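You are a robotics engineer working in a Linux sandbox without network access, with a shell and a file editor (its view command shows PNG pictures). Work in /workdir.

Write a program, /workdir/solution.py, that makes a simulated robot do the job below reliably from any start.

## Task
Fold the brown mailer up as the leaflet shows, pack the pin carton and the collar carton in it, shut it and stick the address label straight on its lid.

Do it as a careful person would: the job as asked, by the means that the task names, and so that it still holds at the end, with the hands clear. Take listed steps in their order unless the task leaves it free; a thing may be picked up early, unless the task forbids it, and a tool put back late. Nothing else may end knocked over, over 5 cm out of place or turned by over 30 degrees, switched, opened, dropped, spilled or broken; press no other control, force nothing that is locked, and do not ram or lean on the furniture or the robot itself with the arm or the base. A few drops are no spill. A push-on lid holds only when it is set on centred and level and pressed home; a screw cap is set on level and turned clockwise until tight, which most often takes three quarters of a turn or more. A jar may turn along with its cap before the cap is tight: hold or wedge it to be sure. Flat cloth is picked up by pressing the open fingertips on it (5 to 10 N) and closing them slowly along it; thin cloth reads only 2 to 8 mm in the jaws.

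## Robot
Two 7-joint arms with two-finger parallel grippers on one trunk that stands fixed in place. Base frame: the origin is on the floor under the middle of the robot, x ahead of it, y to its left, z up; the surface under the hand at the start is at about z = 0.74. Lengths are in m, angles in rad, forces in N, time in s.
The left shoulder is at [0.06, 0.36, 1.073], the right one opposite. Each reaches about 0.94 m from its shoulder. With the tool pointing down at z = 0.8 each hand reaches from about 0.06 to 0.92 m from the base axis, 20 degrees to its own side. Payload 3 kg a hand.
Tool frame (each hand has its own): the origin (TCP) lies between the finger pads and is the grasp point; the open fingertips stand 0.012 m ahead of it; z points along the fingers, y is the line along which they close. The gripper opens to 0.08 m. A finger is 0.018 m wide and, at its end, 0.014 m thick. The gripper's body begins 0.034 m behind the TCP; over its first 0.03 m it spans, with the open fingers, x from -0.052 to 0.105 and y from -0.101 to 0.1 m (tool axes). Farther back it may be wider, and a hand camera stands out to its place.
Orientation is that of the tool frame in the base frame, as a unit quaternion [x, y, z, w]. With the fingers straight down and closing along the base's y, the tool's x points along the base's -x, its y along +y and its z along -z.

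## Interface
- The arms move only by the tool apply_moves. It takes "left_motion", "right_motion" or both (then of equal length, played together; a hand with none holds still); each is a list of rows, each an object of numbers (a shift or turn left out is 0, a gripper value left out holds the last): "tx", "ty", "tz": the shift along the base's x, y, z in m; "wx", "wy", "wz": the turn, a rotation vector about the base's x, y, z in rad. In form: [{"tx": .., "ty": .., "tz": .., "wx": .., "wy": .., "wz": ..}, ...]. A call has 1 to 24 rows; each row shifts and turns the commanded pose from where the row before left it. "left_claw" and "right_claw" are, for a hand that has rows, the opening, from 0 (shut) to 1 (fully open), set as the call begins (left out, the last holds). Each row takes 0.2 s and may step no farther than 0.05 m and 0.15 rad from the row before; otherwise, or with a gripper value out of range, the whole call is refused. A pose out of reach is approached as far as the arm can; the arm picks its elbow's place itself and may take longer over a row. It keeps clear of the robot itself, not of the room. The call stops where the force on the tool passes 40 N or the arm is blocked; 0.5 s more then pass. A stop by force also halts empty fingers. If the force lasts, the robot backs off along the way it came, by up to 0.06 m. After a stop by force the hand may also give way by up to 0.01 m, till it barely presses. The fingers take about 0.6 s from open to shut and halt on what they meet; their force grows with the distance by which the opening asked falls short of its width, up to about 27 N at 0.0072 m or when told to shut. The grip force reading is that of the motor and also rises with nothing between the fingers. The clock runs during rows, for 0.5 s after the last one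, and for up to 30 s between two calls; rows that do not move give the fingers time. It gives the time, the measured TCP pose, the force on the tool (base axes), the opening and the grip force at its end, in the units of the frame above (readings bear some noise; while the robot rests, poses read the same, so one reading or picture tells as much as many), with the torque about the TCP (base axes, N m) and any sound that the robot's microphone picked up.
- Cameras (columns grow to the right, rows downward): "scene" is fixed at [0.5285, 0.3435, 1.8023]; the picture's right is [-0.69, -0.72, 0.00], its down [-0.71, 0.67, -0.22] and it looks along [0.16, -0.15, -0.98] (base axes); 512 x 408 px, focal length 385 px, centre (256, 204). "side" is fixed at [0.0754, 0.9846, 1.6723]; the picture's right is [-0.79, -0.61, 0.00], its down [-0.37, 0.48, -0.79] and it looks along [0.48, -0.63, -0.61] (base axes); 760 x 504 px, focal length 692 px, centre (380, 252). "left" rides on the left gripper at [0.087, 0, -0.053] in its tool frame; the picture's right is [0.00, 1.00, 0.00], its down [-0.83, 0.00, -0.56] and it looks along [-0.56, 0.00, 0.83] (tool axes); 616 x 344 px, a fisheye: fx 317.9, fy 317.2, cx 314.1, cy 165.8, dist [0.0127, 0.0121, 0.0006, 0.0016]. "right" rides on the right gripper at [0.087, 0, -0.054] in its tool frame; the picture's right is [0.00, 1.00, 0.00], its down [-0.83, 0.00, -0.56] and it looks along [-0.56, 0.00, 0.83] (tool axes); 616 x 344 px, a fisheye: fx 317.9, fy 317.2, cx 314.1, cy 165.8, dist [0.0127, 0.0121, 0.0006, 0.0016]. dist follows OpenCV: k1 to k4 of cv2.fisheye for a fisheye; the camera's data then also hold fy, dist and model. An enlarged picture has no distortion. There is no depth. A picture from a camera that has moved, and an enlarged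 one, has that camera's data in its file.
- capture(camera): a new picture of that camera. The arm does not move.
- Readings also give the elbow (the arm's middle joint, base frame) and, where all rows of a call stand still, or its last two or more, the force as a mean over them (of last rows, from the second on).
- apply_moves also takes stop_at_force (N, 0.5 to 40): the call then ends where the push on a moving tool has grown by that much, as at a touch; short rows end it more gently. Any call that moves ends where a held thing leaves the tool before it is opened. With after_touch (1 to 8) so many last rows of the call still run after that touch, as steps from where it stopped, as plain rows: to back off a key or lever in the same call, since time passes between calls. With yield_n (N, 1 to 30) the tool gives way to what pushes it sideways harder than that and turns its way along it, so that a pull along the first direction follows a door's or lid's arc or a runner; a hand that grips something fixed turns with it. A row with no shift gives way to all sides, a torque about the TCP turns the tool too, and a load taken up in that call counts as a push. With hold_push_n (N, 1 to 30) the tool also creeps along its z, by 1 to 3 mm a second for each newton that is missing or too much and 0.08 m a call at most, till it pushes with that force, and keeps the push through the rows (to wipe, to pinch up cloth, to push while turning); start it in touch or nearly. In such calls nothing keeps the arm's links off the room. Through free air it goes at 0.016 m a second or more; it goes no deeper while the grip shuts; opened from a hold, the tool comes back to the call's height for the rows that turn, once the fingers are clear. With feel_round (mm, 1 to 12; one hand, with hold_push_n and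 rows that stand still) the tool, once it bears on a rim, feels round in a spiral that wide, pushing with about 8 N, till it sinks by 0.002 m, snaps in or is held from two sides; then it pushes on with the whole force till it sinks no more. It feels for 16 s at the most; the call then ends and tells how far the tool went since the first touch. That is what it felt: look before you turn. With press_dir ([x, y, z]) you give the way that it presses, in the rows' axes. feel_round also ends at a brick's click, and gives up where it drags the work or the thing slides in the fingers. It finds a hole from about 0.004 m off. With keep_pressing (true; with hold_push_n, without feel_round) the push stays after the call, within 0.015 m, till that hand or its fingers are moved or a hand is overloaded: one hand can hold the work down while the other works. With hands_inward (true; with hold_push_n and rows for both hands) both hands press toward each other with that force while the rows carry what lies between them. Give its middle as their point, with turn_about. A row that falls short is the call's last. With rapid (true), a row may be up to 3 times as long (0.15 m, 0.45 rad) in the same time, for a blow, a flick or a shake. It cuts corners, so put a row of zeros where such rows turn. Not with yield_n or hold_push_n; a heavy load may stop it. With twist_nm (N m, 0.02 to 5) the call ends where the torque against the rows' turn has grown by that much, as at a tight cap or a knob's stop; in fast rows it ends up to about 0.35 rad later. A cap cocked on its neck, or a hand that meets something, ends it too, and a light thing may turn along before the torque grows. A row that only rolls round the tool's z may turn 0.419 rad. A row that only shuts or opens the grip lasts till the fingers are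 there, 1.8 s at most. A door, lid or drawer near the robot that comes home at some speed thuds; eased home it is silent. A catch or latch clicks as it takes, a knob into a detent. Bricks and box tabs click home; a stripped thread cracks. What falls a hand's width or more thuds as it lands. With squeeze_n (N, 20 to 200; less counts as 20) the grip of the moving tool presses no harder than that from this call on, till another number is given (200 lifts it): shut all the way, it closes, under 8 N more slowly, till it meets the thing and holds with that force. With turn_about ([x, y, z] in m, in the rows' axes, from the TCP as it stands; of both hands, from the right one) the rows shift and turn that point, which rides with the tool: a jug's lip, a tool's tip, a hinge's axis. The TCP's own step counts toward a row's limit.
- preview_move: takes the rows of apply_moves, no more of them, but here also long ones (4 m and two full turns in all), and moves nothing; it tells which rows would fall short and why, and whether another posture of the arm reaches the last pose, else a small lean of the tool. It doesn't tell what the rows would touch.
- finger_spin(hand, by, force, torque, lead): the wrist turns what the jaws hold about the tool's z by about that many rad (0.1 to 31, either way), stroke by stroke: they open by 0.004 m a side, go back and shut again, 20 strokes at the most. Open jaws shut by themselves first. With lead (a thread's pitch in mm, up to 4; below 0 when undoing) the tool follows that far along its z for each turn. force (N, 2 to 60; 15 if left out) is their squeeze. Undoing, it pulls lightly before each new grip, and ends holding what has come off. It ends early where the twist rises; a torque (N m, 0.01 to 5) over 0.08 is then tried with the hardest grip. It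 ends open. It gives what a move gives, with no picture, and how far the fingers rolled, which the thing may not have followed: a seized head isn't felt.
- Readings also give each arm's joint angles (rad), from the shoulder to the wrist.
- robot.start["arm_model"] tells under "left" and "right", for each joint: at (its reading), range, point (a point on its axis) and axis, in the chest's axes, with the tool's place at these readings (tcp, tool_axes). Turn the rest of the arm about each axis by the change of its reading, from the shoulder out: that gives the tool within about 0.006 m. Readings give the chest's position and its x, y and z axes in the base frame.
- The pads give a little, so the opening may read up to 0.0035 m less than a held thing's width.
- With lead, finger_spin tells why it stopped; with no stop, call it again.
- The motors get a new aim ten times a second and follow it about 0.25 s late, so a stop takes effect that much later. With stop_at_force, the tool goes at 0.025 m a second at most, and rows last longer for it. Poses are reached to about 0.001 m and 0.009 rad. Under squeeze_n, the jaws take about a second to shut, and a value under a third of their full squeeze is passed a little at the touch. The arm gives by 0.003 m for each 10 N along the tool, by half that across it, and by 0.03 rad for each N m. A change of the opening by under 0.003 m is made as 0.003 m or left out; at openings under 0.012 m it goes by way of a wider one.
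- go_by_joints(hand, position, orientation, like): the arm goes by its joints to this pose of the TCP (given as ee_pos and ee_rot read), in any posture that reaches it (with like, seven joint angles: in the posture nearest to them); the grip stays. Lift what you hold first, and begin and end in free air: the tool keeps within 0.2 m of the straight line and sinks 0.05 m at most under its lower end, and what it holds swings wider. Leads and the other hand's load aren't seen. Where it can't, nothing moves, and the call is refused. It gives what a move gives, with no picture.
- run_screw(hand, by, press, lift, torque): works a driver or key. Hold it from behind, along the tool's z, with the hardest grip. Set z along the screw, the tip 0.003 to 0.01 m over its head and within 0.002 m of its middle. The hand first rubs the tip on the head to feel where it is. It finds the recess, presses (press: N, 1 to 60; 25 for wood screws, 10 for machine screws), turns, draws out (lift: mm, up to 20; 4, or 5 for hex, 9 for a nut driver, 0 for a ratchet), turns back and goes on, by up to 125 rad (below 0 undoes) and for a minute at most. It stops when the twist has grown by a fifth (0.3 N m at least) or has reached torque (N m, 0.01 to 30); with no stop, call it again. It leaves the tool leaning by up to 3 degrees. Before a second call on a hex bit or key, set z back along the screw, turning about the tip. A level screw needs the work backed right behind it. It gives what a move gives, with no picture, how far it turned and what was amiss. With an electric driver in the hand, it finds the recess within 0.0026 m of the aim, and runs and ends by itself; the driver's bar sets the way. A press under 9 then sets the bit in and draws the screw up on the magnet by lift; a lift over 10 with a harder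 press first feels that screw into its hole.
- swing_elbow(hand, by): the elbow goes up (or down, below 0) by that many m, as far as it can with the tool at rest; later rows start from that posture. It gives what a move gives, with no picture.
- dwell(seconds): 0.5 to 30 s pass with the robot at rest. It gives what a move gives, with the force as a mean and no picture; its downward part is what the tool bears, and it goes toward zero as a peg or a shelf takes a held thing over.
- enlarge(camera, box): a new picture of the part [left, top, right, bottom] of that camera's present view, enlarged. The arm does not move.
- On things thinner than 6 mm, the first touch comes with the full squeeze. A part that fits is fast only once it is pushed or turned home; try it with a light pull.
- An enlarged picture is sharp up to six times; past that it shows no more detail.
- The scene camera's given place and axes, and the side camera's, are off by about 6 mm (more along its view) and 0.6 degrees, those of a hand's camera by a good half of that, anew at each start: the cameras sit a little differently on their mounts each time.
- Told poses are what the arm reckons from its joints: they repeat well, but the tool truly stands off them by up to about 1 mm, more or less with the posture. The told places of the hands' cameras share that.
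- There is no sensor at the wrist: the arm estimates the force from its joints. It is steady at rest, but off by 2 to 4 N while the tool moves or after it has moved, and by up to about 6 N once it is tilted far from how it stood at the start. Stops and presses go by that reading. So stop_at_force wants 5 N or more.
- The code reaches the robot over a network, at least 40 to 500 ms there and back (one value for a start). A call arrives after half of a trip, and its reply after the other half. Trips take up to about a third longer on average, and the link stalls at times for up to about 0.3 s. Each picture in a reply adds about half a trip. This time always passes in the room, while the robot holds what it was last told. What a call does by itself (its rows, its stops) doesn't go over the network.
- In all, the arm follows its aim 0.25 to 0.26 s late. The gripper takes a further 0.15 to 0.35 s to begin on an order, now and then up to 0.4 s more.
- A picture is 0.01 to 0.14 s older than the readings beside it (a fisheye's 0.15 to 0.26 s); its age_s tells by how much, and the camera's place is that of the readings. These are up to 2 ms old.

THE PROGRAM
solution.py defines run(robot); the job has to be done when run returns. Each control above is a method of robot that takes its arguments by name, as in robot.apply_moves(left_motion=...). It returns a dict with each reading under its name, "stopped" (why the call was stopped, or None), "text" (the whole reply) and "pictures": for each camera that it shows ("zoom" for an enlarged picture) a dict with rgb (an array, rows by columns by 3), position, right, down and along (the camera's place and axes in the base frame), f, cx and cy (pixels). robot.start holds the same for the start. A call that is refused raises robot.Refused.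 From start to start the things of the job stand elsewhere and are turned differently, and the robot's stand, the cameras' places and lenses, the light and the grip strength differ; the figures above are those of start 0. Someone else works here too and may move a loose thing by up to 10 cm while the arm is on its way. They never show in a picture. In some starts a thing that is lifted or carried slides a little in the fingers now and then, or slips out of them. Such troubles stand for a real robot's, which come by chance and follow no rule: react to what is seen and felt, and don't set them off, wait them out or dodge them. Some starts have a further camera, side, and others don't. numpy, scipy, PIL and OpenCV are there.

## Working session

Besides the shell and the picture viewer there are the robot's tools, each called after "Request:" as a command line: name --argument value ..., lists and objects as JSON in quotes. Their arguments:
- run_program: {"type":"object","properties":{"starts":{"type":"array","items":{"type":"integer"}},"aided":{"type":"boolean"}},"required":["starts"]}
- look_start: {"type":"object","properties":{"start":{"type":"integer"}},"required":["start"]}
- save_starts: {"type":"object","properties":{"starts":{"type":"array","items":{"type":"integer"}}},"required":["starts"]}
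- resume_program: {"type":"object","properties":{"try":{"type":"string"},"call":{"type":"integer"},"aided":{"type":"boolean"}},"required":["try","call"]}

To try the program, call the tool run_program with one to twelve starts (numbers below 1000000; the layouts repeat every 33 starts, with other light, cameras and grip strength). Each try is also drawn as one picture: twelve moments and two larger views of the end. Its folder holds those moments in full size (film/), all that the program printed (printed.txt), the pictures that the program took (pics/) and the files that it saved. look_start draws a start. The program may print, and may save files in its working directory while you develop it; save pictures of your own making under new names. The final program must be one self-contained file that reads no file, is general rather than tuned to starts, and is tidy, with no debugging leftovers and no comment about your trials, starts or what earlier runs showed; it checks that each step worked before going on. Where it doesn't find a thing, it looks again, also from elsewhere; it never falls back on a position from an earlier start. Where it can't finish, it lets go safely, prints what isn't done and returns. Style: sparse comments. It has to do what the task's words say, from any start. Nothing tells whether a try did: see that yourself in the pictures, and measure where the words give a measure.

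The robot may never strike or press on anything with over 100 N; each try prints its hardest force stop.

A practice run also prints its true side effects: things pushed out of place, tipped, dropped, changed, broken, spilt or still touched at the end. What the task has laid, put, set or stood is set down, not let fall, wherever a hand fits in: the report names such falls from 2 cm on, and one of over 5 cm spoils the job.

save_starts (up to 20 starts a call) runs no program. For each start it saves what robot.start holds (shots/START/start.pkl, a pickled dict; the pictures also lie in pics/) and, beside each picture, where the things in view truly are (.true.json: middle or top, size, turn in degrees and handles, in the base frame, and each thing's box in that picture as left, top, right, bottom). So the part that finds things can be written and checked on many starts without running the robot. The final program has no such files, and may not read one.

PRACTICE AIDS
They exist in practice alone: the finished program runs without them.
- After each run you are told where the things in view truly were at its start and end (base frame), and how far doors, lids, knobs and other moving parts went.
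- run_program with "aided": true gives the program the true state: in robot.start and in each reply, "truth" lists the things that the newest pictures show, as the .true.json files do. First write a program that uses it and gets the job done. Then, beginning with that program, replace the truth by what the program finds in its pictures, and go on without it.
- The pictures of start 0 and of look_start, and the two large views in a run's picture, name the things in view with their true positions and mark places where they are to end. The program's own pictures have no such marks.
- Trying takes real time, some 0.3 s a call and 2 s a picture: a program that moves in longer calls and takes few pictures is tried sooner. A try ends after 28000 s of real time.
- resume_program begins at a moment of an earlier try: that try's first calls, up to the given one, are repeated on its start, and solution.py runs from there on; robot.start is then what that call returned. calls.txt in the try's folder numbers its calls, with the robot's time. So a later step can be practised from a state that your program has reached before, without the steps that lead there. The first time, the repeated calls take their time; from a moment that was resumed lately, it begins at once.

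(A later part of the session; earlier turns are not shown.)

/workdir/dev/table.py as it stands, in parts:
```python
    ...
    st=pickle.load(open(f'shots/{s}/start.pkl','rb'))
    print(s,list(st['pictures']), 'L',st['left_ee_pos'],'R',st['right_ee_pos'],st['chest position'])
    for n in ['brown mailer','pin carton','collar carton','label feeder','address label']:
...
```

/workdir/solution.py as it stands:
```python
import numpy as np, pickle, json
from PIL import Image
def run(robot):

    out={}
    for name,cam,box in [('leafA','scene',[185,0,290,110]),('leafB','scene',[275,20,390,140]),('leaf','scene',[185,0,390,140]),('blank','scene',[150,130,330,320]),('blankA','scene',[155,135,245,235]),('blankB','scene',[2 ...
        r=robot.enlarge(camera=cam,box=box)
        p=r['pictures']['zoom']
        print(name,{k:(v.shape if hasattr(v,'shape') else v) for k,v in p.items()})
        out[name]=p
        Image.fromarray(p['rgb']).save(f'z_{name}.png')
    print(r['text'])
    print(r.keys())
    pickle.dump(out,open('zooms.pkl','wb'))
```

View /workdir/dev/a.png

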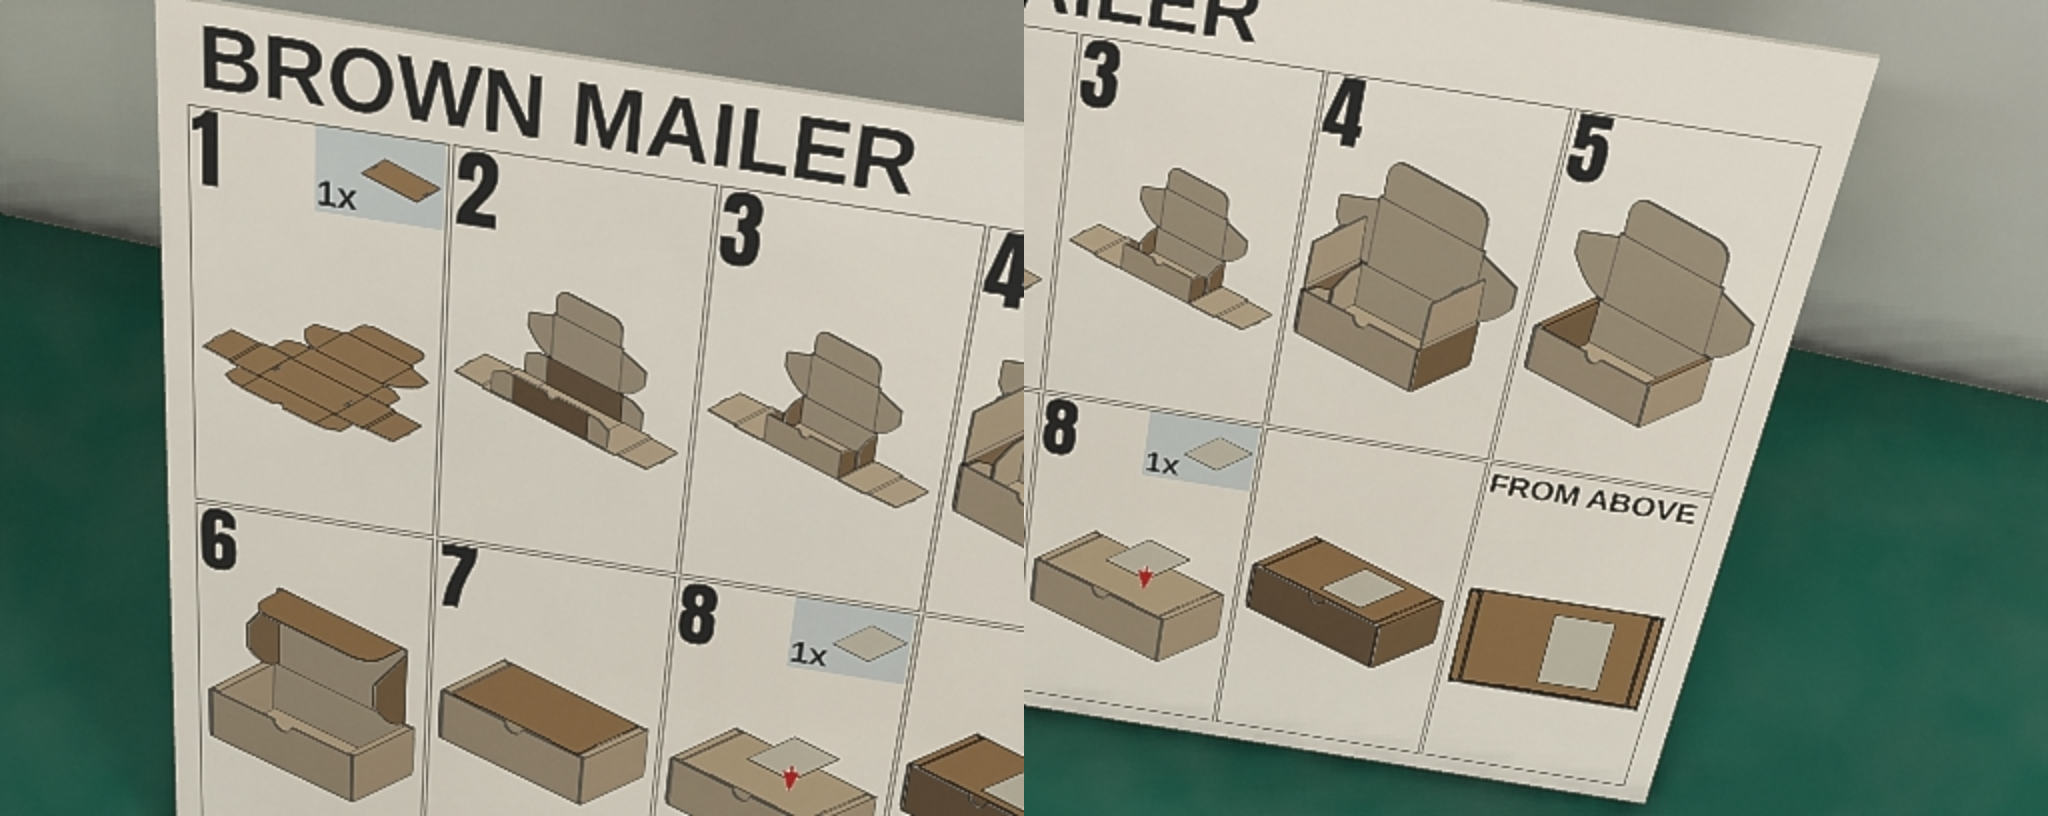

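View /workdir/dev/b.png

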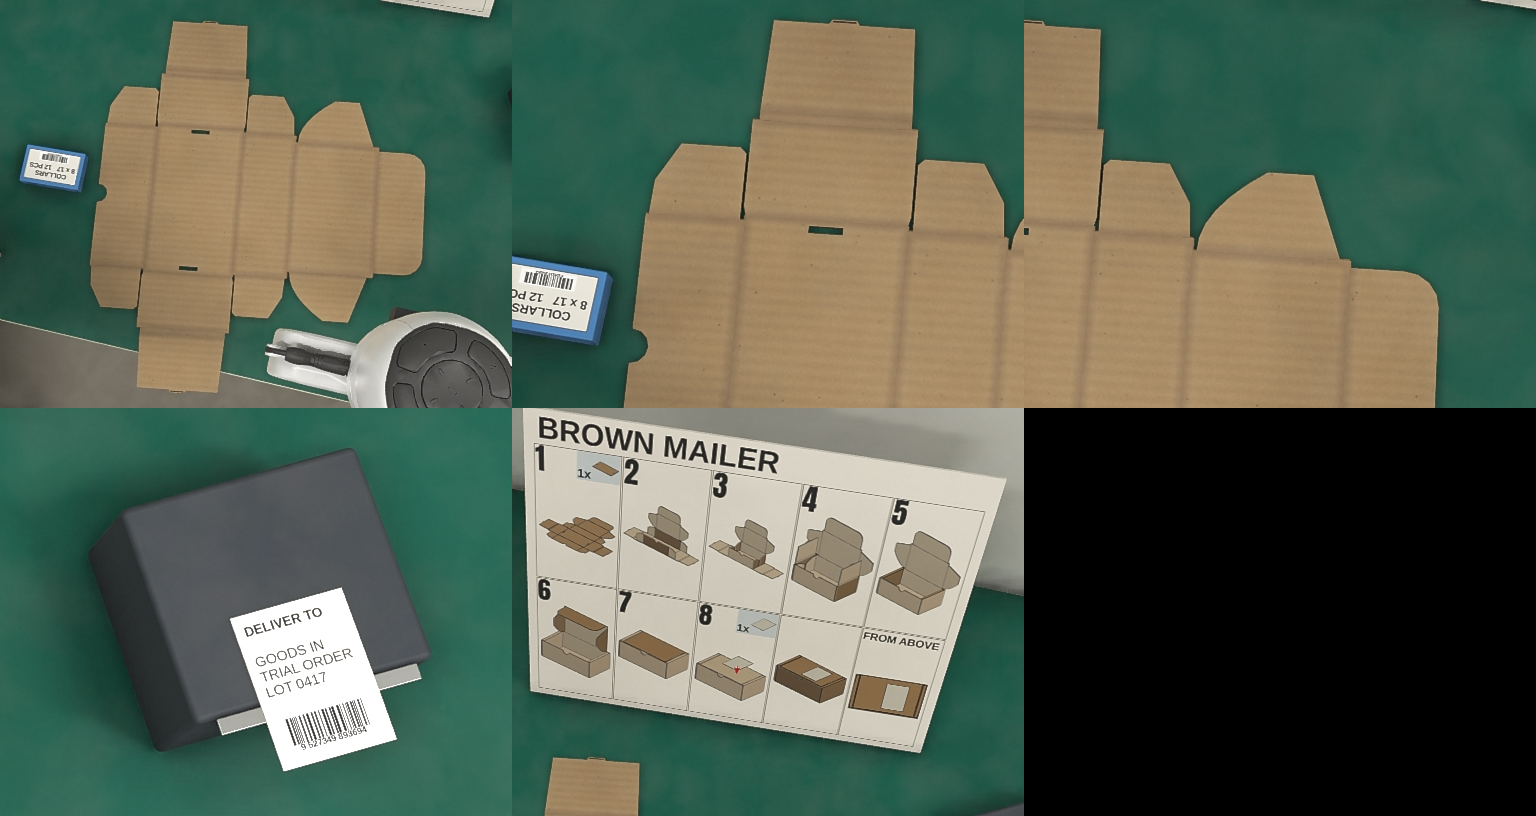

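View /workdir/runs/004_start2/film.png

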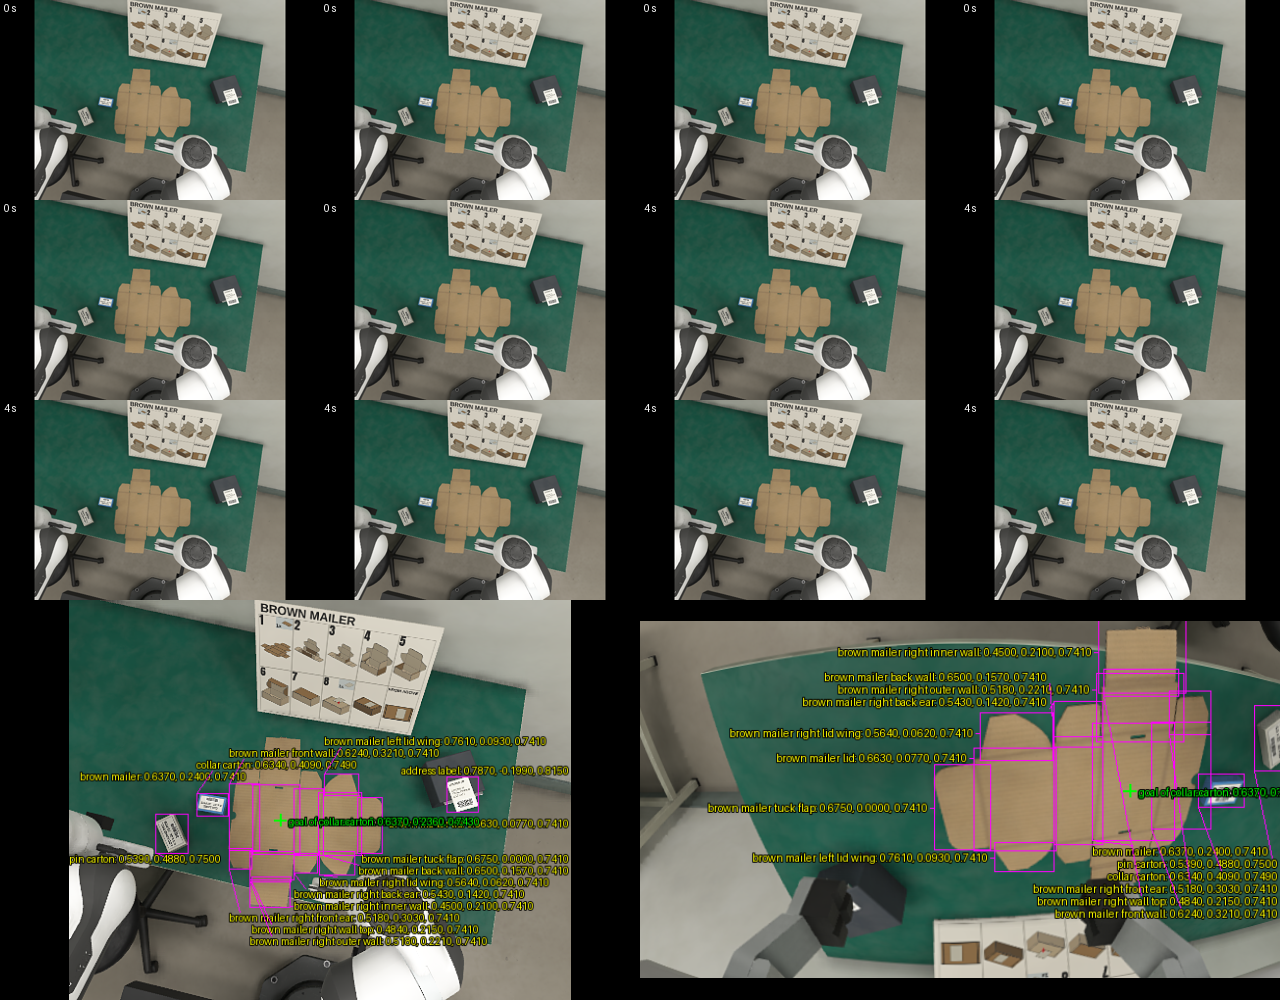

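```bash
cd /workdir && cat > dev/geom.py <<'E'
import json,glob,numpy as np
acc={}
for s in range(33):
    T={}
    for f in glob.glob(f'shots/{s}/pics/*.true.json'):
        for t in json.load(open(f))['things']: T[t['name']]=t
    m=T['brown mailer']; c=np.array(m['centre']); a=np.radians(m['yaw'])
    R=np.array([[np.cos(a),np.sin(a),0],[-np.sin(a),np.cos(a),0],[0,0,1]])
    for n,t in T.items():
        if n.startswith('brown mailer '):
            for k in ['centre','pivot','top']:
                if k in t: acc.setdefault((n,k),[]).append(R@(np.array(t[k])-[c[0],c[1],0.74]))
            if 'handles' in t: acc.setdefault((n,'handle'),[]).append(R@(np.array(t['handles'][0])-[c[0],c[1],0.74]))
            if 'axis' in t: acc.setdefault((n,'axis'),[]).append(R@np.array(t['axis'])/1000)
            if 'now' in t: acc.setdefault((n,'now'),[]).append(np.array([t['now'],0,0])/1000)
for k in sorted(acc):
    v=np.array(acc[k])*1000
    print(k[0][13:],k[1],len(v),v.mean(0).round(2),v.std(0).round(1))
E
python3 dev/geom.py
```

```text
back wall axis 22 [1. 0. 0.] [0. 0. 0.]
back wall centre 22 [-8.000e-02  8.316e+01  1.000e+00] [0.5 0.5 0. ]
back wall now 22 [0. 0. 0.] [0. 0. 0.]
back wall pivot 22 [-4.00e-02  5.14e+01  1.00e+00] [0.5 0.4 0. ]
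front wall axis 17 [-1.  0.  0.] [0. 0. 0.]
front wall centre 17 [-5.000e-02 -8.267e+01  1.000e+00] [0.5 0.5 0. ]
front wall now 17 [0. 0. 0.] [0. 0. 0.]
front wall pivot 17 [ -0.16 -51.42   1.  ] [0.4 0.4 0. ]
inside top 33 [-0.01  3.97  3.  ] [0.3 0.4 0. ]
left back ear axis 20 [0. 1. 0.] [0. 0. 0.]
left back ear centre 20 [-107.42   81.6     1.  ] [0.5 0.6 0. ]
left back ear handle 20 [-124.26   77.71    1.  ] [0.6 0.6 0. ]
left back ear now 20 [0. 0. 0.] [0. 0. 0.]
left back ear pivot 20 [-84.9   83.83   1.  ] [0.6 0.5 0. ]
left front ear axis 18 [0. 1. 0.] [0. 0. 0.]
left front ear centre 18 [-107.59  -81.74    1.  ] [0.4 0.5 0. ]
left front ear handle 18 [-124.31  -77.88    1.  ] [0.4 0.7 0. ]
left front ear now 18 [0. 0. 0.] [0. 0. 0.]
left front ear pivot 18 [-84.89 -83.81   1.  ] [0.5 0.5 0. ]
left inner wall axis 24 [0. 1. 0.] [0. 0. 0.]
left inner wall centre 24 [-1.888e+02 -8.000e-02  1.000e+00] [0.4 0.8 0. ]
left inner wall handle 24 [-2.1225e+02 -6.0000e-02  1.0000e+00] [0.5 1.  0. ]
left inner wall now 24 [0. 0. 0.] [0. 0. 0.]
left inner wall pivot 24 [-1.5811e+02 -1.0000e-02  1.0000e+00] [0.4 0.8 0. ]
left lid wing axis 21 [0. 1. 0.] [0. 0. 0.]
left lid wing centre 21 [-100.23  164.42    1.05] [0.8 0.5 0.2]
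left lid wing handle 21 [-123.15  174.07    1.05] [1.  0.6 0.2]
left lid wing now 21 [0. 0. 0.] [0. 0. 0.]
left lid wing pivot 21 [-77.11 162.73   1.05] [0.9 0.5 0.2]
left outer wall axis 23 [0. 1. 0.] [0. 0. 0.]
left outer wall centre 23 [-1.1998e+02  3.0000e-02  1.0000e+00] [0.4 0.6 0. ]
left outer wall now 23 [0. 0. 0.] [0. 0. 0.]
left outer wall pivot 23 [-8.824e+01  6.000e-02  1.000e+00] [0.3 0.5 0. ]
left wall top axis 22 [0. 1. 0.] [0. 0. 0.]
left wall top centre 22 [-1.5493e+02  5.0000e-02  1.0000e+00] [0.4 0.8 0. ]
left wall top now 22 [0. 0. 0.] [0. 0. 0.]
left wall top pivot 22 [-1.5132e+02  5.0000e-02  1.0000e+00] [0.3 0.8 0. ]
lid axis 18 [ 1. -0.  0.] [0. 0. 0.]
lid centre 18 [-1.500e-01  1.646e+02  1.060e+00] [0.8 0.4 0.2]
lid now 18 [0. 0. 0.] [0. 0. 0.]
lid pivot 18 [8.0000e-02 1.1451e+02 1.0000e+00] [0.6 0.4 0. ]
right back ear axis 22 [ 0. -1.  0.] [0. 0. 0.]
right back ear centre 22 [107.55  81.61   1.  ] [0.5 0.6 0. ]
right back ear handle 22 [124.3  77.9   1. ] [0.5 0.7 0. ]
right back ear now 22 [0. 0. 0.] [0. 0. 0.]
right back ear pivot 22 [84.84 83.79  1.  ] [0.5 0.6 0. ]
right front ear axis 23 [-0. -1.  0.] [0. 0. 0.]
right front ear centre 23 [107.55 -81.64   1.04] [0.6 0.6 0.2]
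right front ear handle 23 [124.29 -77.67   1.04] [0.5 0.8 0.2]
right front ear now 23 [0. 0. 0.] [0. 0. 0.]
right front ear pivot 23 [ 85.02 -83.62   1.04] [0.5 0.6 0.2]
right inner wall axis 25 [ 0. -1.  0.] [0. 0. 0.]
right inner wall centre 25 [1.888e+02 9.000e-02 1.040e+00] [0.4 1.  0.2]
right inner wall handle 25 [2.1222e+02 2.1000e-01 1.0400e+00] [0.4 1.1 0.2]
right inner wall now 25 [0. 0. 0.] [0. 0. 0.]
right inner wall pivot 25 [158.02   0.25   1.04] [0.4 0.9 0.2]
right lid wing axis 16 [ 0. -1.  0.] [0. 0. 0.]
right lid wing centre 16 [ 99.79 164.44   1.06] [0.8 0.6 0.2]
right lid wing handle 16 [122.73 174.21   1.06] [0.7 0.6 0.2]
right lid wing now 16 [0. 0. 0.] [0. 0. 0.]
right lid wing pivot 16 [ 76.81 162.84   1.06] [0.8 0.5 0.2]
right outer wall axis 25 [ 0. -1.  0.] [0. 0. 0.]
right outer wall centre 25 [120.01   0.2    1.04] [0.5 0.6 0.2]
right outer wall now 25 [0. 0. 0.] [0. 0. 0.]
right outer wall pivot 25 [8.827e+01 6.000e-02 1.040e+00] [0.5 0.6 0.2]
right wall top axis 27 [ 0. -1.  0.] [0. 0. 0.]
right wall top centre 27 [1.5495e+02 9.0000e-02 1.0400e+00] [0.4 0.8 0.2]
right wall top now 27 [0. 0. 0.] [0. 0. 0.]
right wall top pivot 27 [1.5135e+02 1.1000e-01 1.0400e+00] [0.4 0.7 0.2]
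tuck flap axis 16 [1. 0. 0.] [0. 0. 0.]
tuck flap centre 16 [-1.0000e-01  2.4209e+02  1.0600e+00] [1.3 0.4 0.2]
tuck flap handle 16 [-2.0000e-01  2.6222e+02  1.0600e+00] [1.2 0.3 0.2]
tuck flap now 16 [0. 0. 0.] [0. 0. 0.]
tuck flap pivot 16 [-1.7000e-01  2.1415e+02  1.0600e+00] [1.2 0.3 0.2]
```

```bash
cd /workdir && cat > dev/rect.py <<'E'
import pickle,numpy as np,cv2
Z=pickle.load(open('runs/004_start2/zooms.pkl','rb'))
c=np.array([0.637,0.24]);a=np.radians(-171)
def rect(p,x0,x1,y0,y1,s):
    xs=np.arange(x0,x1,1/s);ys=np.arange(y1,y0,-1/s)
    X,Y=np.meshgrid(xs/1000,ys/1000)
    P=np.stack([c[0]+np.cos(a)*X-np.sin(a)*Y,c[1]+np.sin(a)*X+np.cos(a)*Y,0*X+0.743],-1)-p['position']
    z=P@p['along']
    u=p['cx']+p['f']*(P@p['right'])/z; v=p['cy']+p['f']*(P@p['down'])/z
    im=cv2.remap(p['rgb'],u.astype(np.float32),v.astype(np.float32),cv2.INTER_CUBIC)
    for x in range(-260,261,20):
        if x0<=x<x1: 
            cv2.line(im,(int((x-x0)*s),0),(int((x-x0)*s),im.shape[0]),(255,255,255),1); cv2.putText(im,str(x),(int((x-x0)*s)+2,12),0,0.4,(255,255,0))
    for y in range(-200,300,20):
        if y0<=y<y1:
            cv2.line(im,(0,int((y1-y)*s)),(im.shape[1],int((y1-y)*s)),(255,255,255),1); cv2.putText(im,str(y),(0,int((y1-y)*s)-2),0,0.4,(255,255,0))
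    return im
cv2.imwrite('dev/a.png',rect(Z['blank'],-250,250,-140,300,3)[...,::-1])
E
python3 dev/rect.py
```

```text
(no output)
```

View /workdir/dev/a.png

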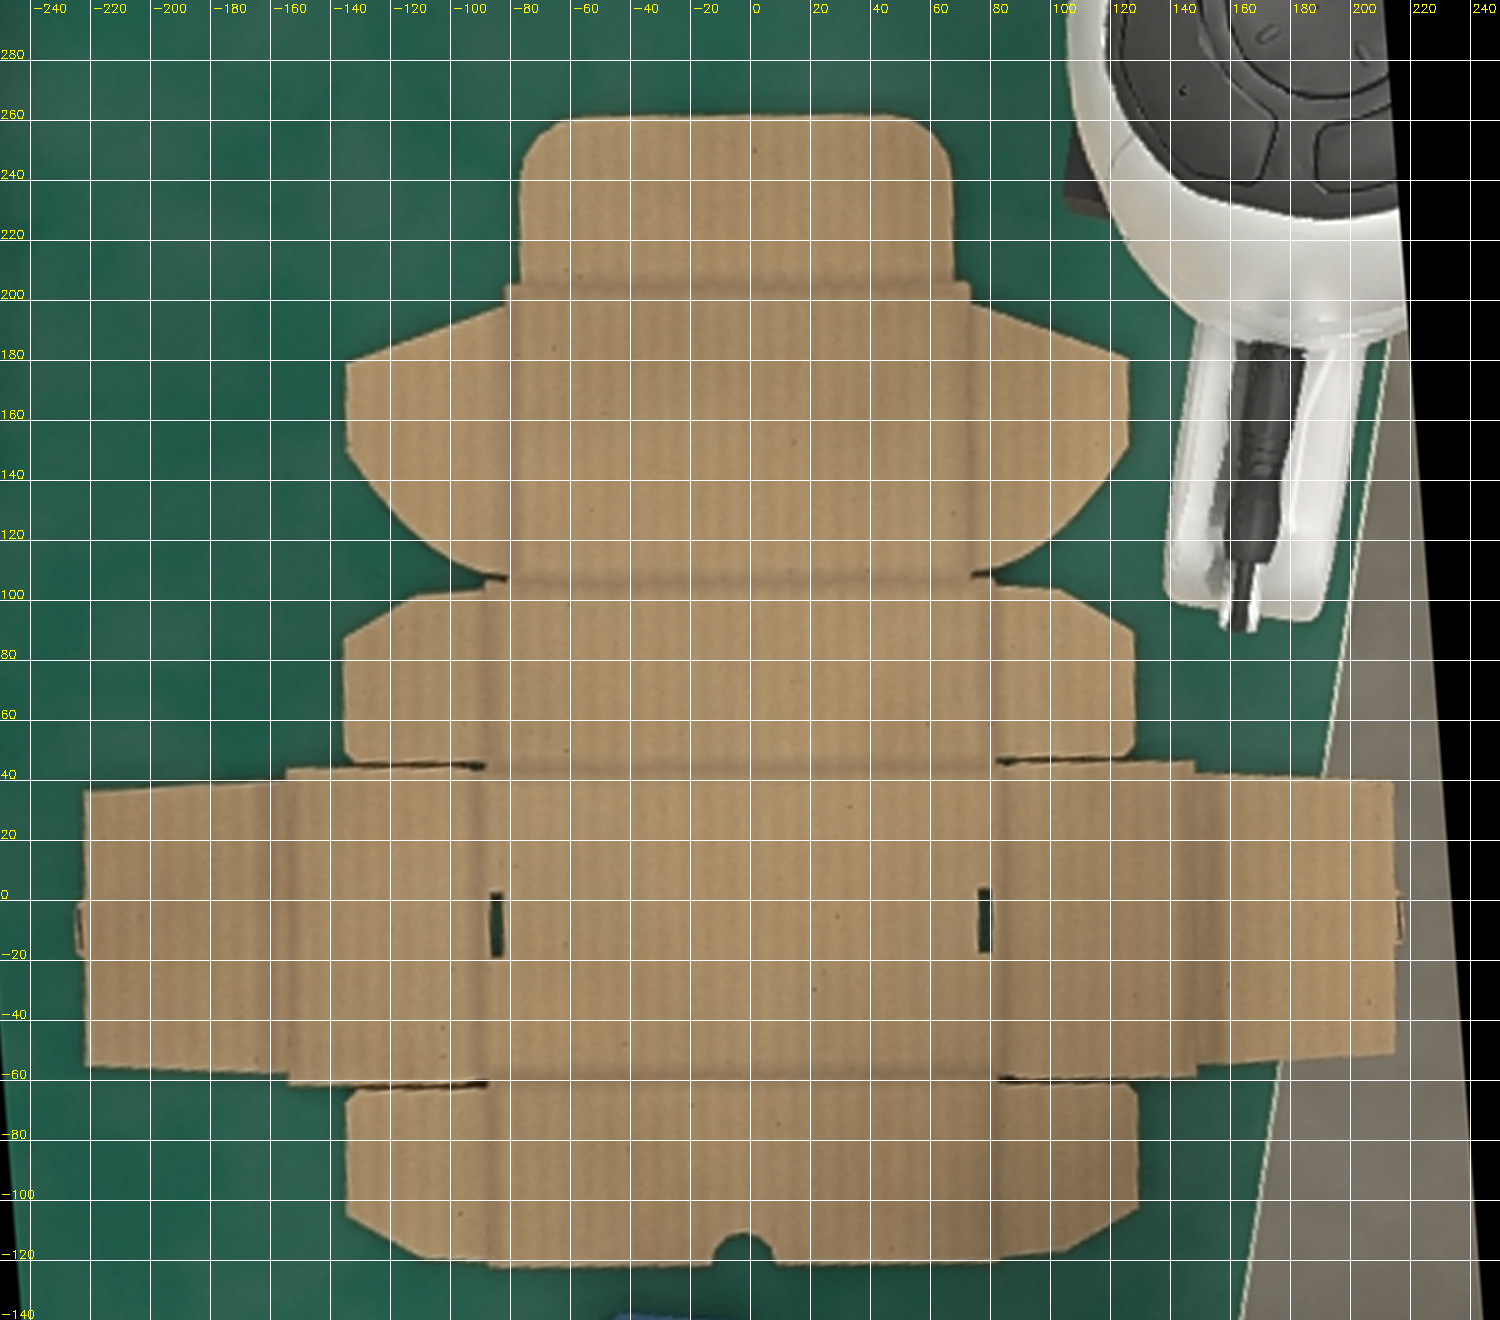

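```bash
cd /workdir && cat > dev/lib0.py <<'E'
import numpy as np, pickle, json, time, math
from PIL import Image
from scipy.spatial.transform import Rotation as Rot, Slerp
np.set_printoptions(precision=4,suppress=True,linewidth=200)
def unit(v):
    v=np.asarray(v,float); return v/np.linalg.norm(v)
def frame(z,y):
    z=unit(z); y=np.asarray(y,float); y=unit(y-z*(y@z)); return Rot.from_matrix(np.column_stack([np.cross(y,z),y,z]))
def rz(a): return Rot.from_rotvec([0,0,np.radians(a)])
class Bot:
    def __init__(s,robot):
        s.robot=robot; s.r=robot.start; s.truth={}; s.n=0; s.take(robot.start); s.sync()
    def take(s,r):
        if 'left_ee_pos' in r: s.r=r
        for t in r.get('truth',[]): s.truth[t['name'].replace('brown mailer ','')]=t
        return r
    def sync(s,hands=('left','right')):
        if not hasattr(s,'cmd'): s.cmd={}
        for h in hands: s.cmd[h]=(np.array(s.r[h+'_ee_pos']),Rot.from_quat(s.r[h+'_ee_rot']))
    def rows(s,h,poses,step,turn):
        p,R=s.cmd[h]; out=[]
        for q,Q in poses:
            d=np.asarray(q)-p; w=(Q*R.inv()).as_rotvec()
            out.append((d,w,max(1,math.ceil(max(np.linalg.norm(d)/step,np.linalg.norm(w)/turn)-1e-6))))
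            p,R=np.asarray(q),Q
        return out
    def go(s,left=None,right=None,step=0.04,turn=0.14,hold=0,**kw):
        P={h:(v if isinstance(v,list) else [v]) for h,v in (('left',left),('right',right)) if v is not None}
        segs={h:s.rows(h,v,step,turn) for h,v in P.items()}
        m=max(len(v) for v in segs.values())
        rows={h:[] for h in P}
        for i in range(m):
            n=max(v[i][2] for v in segs.values() if i<len(v))
            for h,v in segs.items():
                d,w=(v[i][0]/n,v[i][1]/n) if i<len(v) else (np.zeros(3),np.zeros(3))
                rows[h]+=[dict(zip(('tx','ty','tz','wx','wy','wz'),map(float,[*d,*w])))]*n
        for h in rows: rows[h]+=[{'tx':0.0}]*hold
        N=len(next(iter(rows.values())))
        for i in range(0,N,24):
            t=time.time()
            r=s.take(s.robot.apply_moves(**{h+'_motion':v[i:i+24] for h,v in rows.items()},**kw)); s.n+=1
            s.real=time.time()-t
            if r['stopped']:
                print('STOPPED',r['stopped']); s.sync(P); return r
        for h,v in P.items(): s.cmd[h]=(np.array(v[-1][0],float),v[-1][1])
        return r
    def rep(s,tag=''):
        r=s.r
        print(f"[{s.n}] {tag} t={r['time']} real={s.real:.1f}",*[f"{h[0]}: err={(np.array(r[h+'_ee_pos'])-s.cmd[h][0]).round(4)*1000} a={np.degrees((Rot.from_quat(r[h+'_ee_rot'])*s.cmd[h][1].inv()).magnitude()):.1f} F={r[h+'_contact_force']} w={r[h+'_grip_width']}" for h in ('left','right')])
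    def zoom(s,cam,pt,half,name):
        p=s.robot.start['pictures'][cam] if cam in s.robot.start['pictures'] else None
        d=np.asarray(pt)-p['position']; z=d@p['along']
        u=p['cx']+p['f']*(d@p['right'])/z; v=p['cy']+p['f']*(d@p['down'])/z; h=half*p['f']/z
        H,W=p['rgb'].shape[:2]
        r=s.take(s.robot.enlarge(camera=cam,box=[int(max(0,u-h)),int(max(0,v-h*H/W)),int(min(W,u+h)),int(min(H,v+h*H/W))])); s.n+=1
        Image.fromarray(r['pictures']['zoom']['rgb']).save(name+'.png')
        return r['pictures']['zoom']
E
cat > dev/e1.py <<'E'
def run(robot):
    B=Bot(robot)
    print(robot.start['pictures']['side']['position'],robot.start['pictures']['scene']['position'])
    D=frame([0,0,-1],[0,1,0])
    r=B.go(left=([0.6,0.15,0.85],D),left_claw=0.0); B.rep(); print(r['text']); print(list(r['pictures']), len(r['truth']))
    out={}
    cp=robot.start['pictures']['side']['position']
    for i,a in enumerate([0,45,90,-45]):
        B.go(left=([0.6,0.15,0.85],rz(a)*D),left_claw=[0,0,0.5,1][i]); B.rep()
        out[i]=(B.zoom('side',[0.6,0.15,0.89],0.16,f'h{i}'),B.cmd['left'][0],B.cmd['left'][1].as_quat())
    # horizontal hand under the scene camera
    for i,(z,y,c) in enumerate([([0,-1,0],[1,0,0],0),([0,-1,0],[1,0,0],1),([0,-1,0],[0,0,-1],0)]):
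        B.go(left=([0.6,0.05,1.0],frame(z,y)),left_claw=c,hold=3); B.rep()
        out[4+i]=(B.zoom('scene',[0.6,0.11,1.0],0.16,f'h{4+i}'),np.array(B.r['left_ee_pos']),B.r['left_ee_rot'])
    pickle.dump(out,open('hand.pkl','wb'))
E
cat dev/lib0.py dev/e1.py > solution.py
```

```text
(no output)
```

Request:
run_program --starts '[18]' --aided true

```text
start 18: the program ran to its end; ended at 23 s after 15 calls; force stops 0; side effects: none; picture: runs/005_start18/film.png
truly, at the start (base frame, m): brown mailer middle [0.581, -0.004, 0.741], turned -91.0 degrees; pin carton middle [0.771, 0.396, 0.75], turned -111.0 degrees; brown mailer inside top [0.585, -0.004, 0.743], turned -91.0 degrees; collar carton middle [0.664, 0.344, 0.749], turned -103.0 degrees; address label middle [0.662, -0.328, 0.815], turned -76.0 degrees; brown mailer right inner wall middle [0.578, -0.193, 0.741], turned to -0.0 degrees (shut 90.0, open 0.0); brown mailer right wall top middle [0.579, -0.159, 0.741], turned to -0.0 degrees (shut 90.0, open 0.0); brown mailer right outer wall middle [0.579, -0.124, 0.741], turned to -0.0 degrees (shut 90.0, open 0.0); brown mailer right front ear middle [0.498, -0.11, 0.741], turned to -0.0 degrees (shut 90.0, open 0.0); brown mailer left inner wall middle [0.584, 0.185, 0.741], turned to -0.0 degrees (shut 90.0, open 0.0); brown mailer right back ear middle [0.661, -0.113, 0.741], turned to 0.0 degrees (shut 90.0, open 0.0); brown mailer left front ear middle [0.501, 0.105, 0.741], turned to -0.0 degrees (shut 90.0, open 0.0); brown mailer left wall top middle [0.584, 0.151, 0.741], turned to -0.0 degrees (shut 90.0, open 0.0); label feeder middle [0.705, -0.317, 0.777], turned -76.0 degrees; brown mailer left outer wall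 middle [0.583, 0.116, 0.741], turned to -0.0 degrees (shut 90.0, open 0.0); brown mailer front wall middle [0.499, -0.003, 0.741], turned to -0.0 degrees (shut 90.0, open 0.0)
truly, at the end (base frame, m): brown mailer middle [0.581, -0.004, 0.741], turned -91.0 degrees; pin carton middle [0.771, 0.396, 0.75], turned -111.0 degrees; brown mailer inside top [0.585, -0.004, 0.743], turned -91.0 degrees; collar carton middle [0.664, 0.344, 0.749], turned -103.0 degrees; address label middle [0.662, -0.328, 0.815], turned -76.0 degrees; brown mailer left outer wall middle [0.583, 0.116, 0.741], turned to -0.0 degrees (shut 90.0, open 0.0); brown mailer left back ear middle [0.664, 0.102, 0.741], turned to 0.0 degrees (shut 90.0, open 0.0); brown mailer back wall middle [0.664, -0.005, 0.741], turned to -0.0 degrees (shut 90.0, open 0.0); brown mailer left wall top middle [0.584, 0.151, 0.741], turned to -0.0 degrees (shut 90.0, open 0.0); brown mailer left front ear middle [0.501, 0.105, 0.741], turned to -0.0 degrees (shut 90.0, open 0.0); brown mailer front wall middle [0.499, -0.003, 0.741], turned to -0.0 degrees (shut 90.0, open 0.0); brown mailer left inner wall middle [0.584, 0.185, 0.741], turned to -0.0 degrees (shut 90.0, open 0.0); brown mailer left lid wing middle [0.747, 0.093, 0.741], turned to 0.0 degrees (shut 90.0, open 0.0); brown mailer lid middle [0.746, -0.007, 0.741], turned to -0.0 degrees (shut 90.0, open 0.0); brown mailer right inner wall middle [0.578, -0.193, 0.741], turned to -0.0 degrees (shut 90.0, open 0.0); brown mailer right back ear middle [0.661, -0.113, 0.741], turned to 0.0 degrees (shut 90.0, open 0.0)
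truly, parts that move: brown mailer right inner wall turns from 90 (shut) to 0 (open) degrees: -0 at the start, -0 to -0 on the way, -0 at the end; brown mailer right wall top turns from 90 (shut) to 0 (open) degrees: -0 at the start, -0 to -0 on the way, -0 at the end; brown mailer right outer wall turns from 90 (shut) to 0 (open) degrees: -0 at the start, -0 to -0 on the way, -0 at the end; brown mailer right front ear turns from 90 (shut) to 0 (open) degrees: -0 at the start, -0 to -0 on the way, -0 at the end; brown mailer left inner wall turns from 90 (shut) to 0 (open) degrees: -0 at the start, -0 to -0 on the way, -0 at the end; brown mailer right back ear turns from 90 (shut) to 0 (open) degrees: 0 at the start, 0 to 0 on the way, 0 at the end; brown mailer left front ear turns from 90 (shut) to 0 (open) degrees: -0 at the start, -0 to -0 on the way, -0 at the end; brown mailer left wall top turns from 90 (shut) to 0 (open) degrees: -0 at the start, -0 to -0 on the way, -0 at the end
[0.131  1.0127 1.5122] [ 0.5334 -0.0483  1.8072]
[1]  t=2.0 real=1.7 l: err=[-0.8 -0.1  0.3] a=0.3 F=[0.8, 1.4, 1.2] w=0.0 r: err=[-0.3  0.   0.1] a=0.0 F=[-0.1, 0.8, -0.7] w=0.08
time: 2.0
left_ee_pos: [0.5992, 0.1499, 0.8503]
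left_ee_rot: [-0.002, 1.0, -0.001, 0.001]
left_contact_force: [0.8, 1.4, 1.2]
left_ft_torque: [-0.08, 0.18, -0.04]
left_grip_width: 0.0
left_grasp_force: 32.2
left_joint angles: [0.206, 0.429, 0.162, 2.115, -0.117, 0.602, 0.454]
left_elbow: [0.259, 0.3051, 1.3258]
right_ee_pos: [0.5581, -0.1799, 1.0512]
right_ee_rot: [-0.001, 1.0, 0.0, 0.0]
right_contact_force: [-0.1, 0.8, -0.7]
right_ft_torque: [-0.1, -0.03, 0.06]
right_grip_width: 0.08
right_grasp_force: 0.1
right_joint angles: [0.234, -0.033, 0.113, 2.161, 0.003, 1.012, 0.342]
right_elbow: [0.1281, -0.3339, 1.392]
left joints allow a turn about the tool's z of: [4.712, -2.269]
chest position: [-0.0002, -0.0001, 1.0731]
chest axes: [[1.0, 0.0, 0.0002], [0.0, 1.0, 0.0], [-0.0002, 0.0, 1.0]]
[] 16
[2]  t=2.8 real=0.7 l: err=[-0.8 -0.2  0.1] a=0.5 F=[1.1, 1.1, 0.9] w=0.0 r: err=[-0.1  0.1  0. ] a=0.0 F=[-0.6, 0.9, -1.2] w=0.08
[4]  t=5.0 real=1.8 l: err=[ 0.2 -0.6  0.6] a=0.4 F=[-0.5, -0.1, 0.4] w=0.0 r: err=[ 0.  -0.1 -0.1] a=0.0 F=[-0.6, 0.8, -1.2] w=0.08
[6]  t=7.2 real=1.8 l: err=[-0.1 -0.6  0.2] a=0.2 F=[-1.0, -1.2, -0.1] w=0.04 r: err=[-0.1 -0.1  0. ] a=0.0 F=[-0.7, 0.9, -1.1] w=0.08
[8]  t=11.7 real=3.5 l: err=[ 0.2 -0.6  0.2] a=0.2 F=[1.8, 0.6, 0.5] w=0.08 r: err=[-0.1 -0.2 -0.1] a=0.0 F=[-0.1, 1.3, -1.1] w=0.08
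[10]  t=15.9 real=2.3 l: err=[-0.1 -0.3 -0.5] a=0.2 F=[0.1, -2.4, -1.6] w=0.0 r: err=[-0.1 -0.3  0. ] a=0.1 F=[-0.8, 1.4, -1.3] w=0.08
[12]  t=18.6 real=1.6 l: err=[-0.2 -0.3 -0.5] a=0.2 F=[0.0, -2.5, -1.6] w=0.0797 r: err=[-0.1 -0.2  0. ] a=0.0 F=[-0.8, 1.4, -1.3] w=0.08
[14]  t=22.5 real=2.3 l: err=[ 0.1 -0.3 -0.8] a=0.2 F=[-1.9, 0.4, -1.7] w=0.0 r: err=[-0.1 -0.1 -0.1] a=0.0 F=[-1.4, 1.1, -1.2] w=0.08
```

```bash
cd /workdir; ls runs runs/005*/ runs/005*/pics; cat runs/005*/calls.txt
```

```text
runs:
003_start2
004_start2
005_start18

runs/005_start18/:
calls.txt
film
film.png
h0.png
h1.png
h2.png
h3.png
h4.png
h5.png
h6.png
hand.pkl
pics
printed.txt
solution.py

runs/005_start18/pics:
000_left.json
000_left.png
000_right.json
000_right.png
000_scene.json
000_scene.png
000_side.json
000_side.png
003_zoom.json
003_zoom.png
006_zoom.json
006_zoom.png
008_zoom.json
008_zoom.png
011_zoom.json
011_zoom.png
013_zoom.json
013_zoom.png
016_zoom.json
016_zoom.png
018_zoom.json
018_zoom.png
1 2.0 s apply_moves
2 2.8 s apply_moves
3 2.8 s enlarge
4 5.0 s apply_moves
5 5.1 s enlarge
6 7.2 s apply_moves
7 7.3 s enlarge
8 11.7 s apply_moves
9 11.8 s enlarge
10 15.9 s apply_moves
11 16.0 s enlarge
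12 18.6 s apply_moves
13 18.7 s enlarge
14 22.5 s apply_moves
15 22.6 s enlarge
```

```bash
cd /workdir; cat > dev/tile.py <<'E'
import sys,glob
from PIL import Image, ImageDraw
# usage: tile.py cols width files...
cols=int(sys.argv[1]); w=int(sys.argv[2]); fs=sys.argv[3:]
ims=[Image.open(f).convert('RGB') for f in fs]
ims=[i.resize((w,int(i.height*w/i.width)),Image.LANCZOS) for i in ims]
h=max(i.height for i in ims)
W=Image.new('RGB',(w*cols,h*((len(ims)+cols-1)//cols)))
for k,(i,f) in enumerate(zip(ims,fs)):
    ImageDraw.Draw(i).text((3,3),f.split('/')[-1][:-4],fill=(255,255,0)); W.paste(i,((k%cols)*w,(k//cols)*h))
W.save('/workdir/dev/a.png')
E
python3 dev/tile.py 3 660 runs/005*/h?.png
```

```text
(no output)
```

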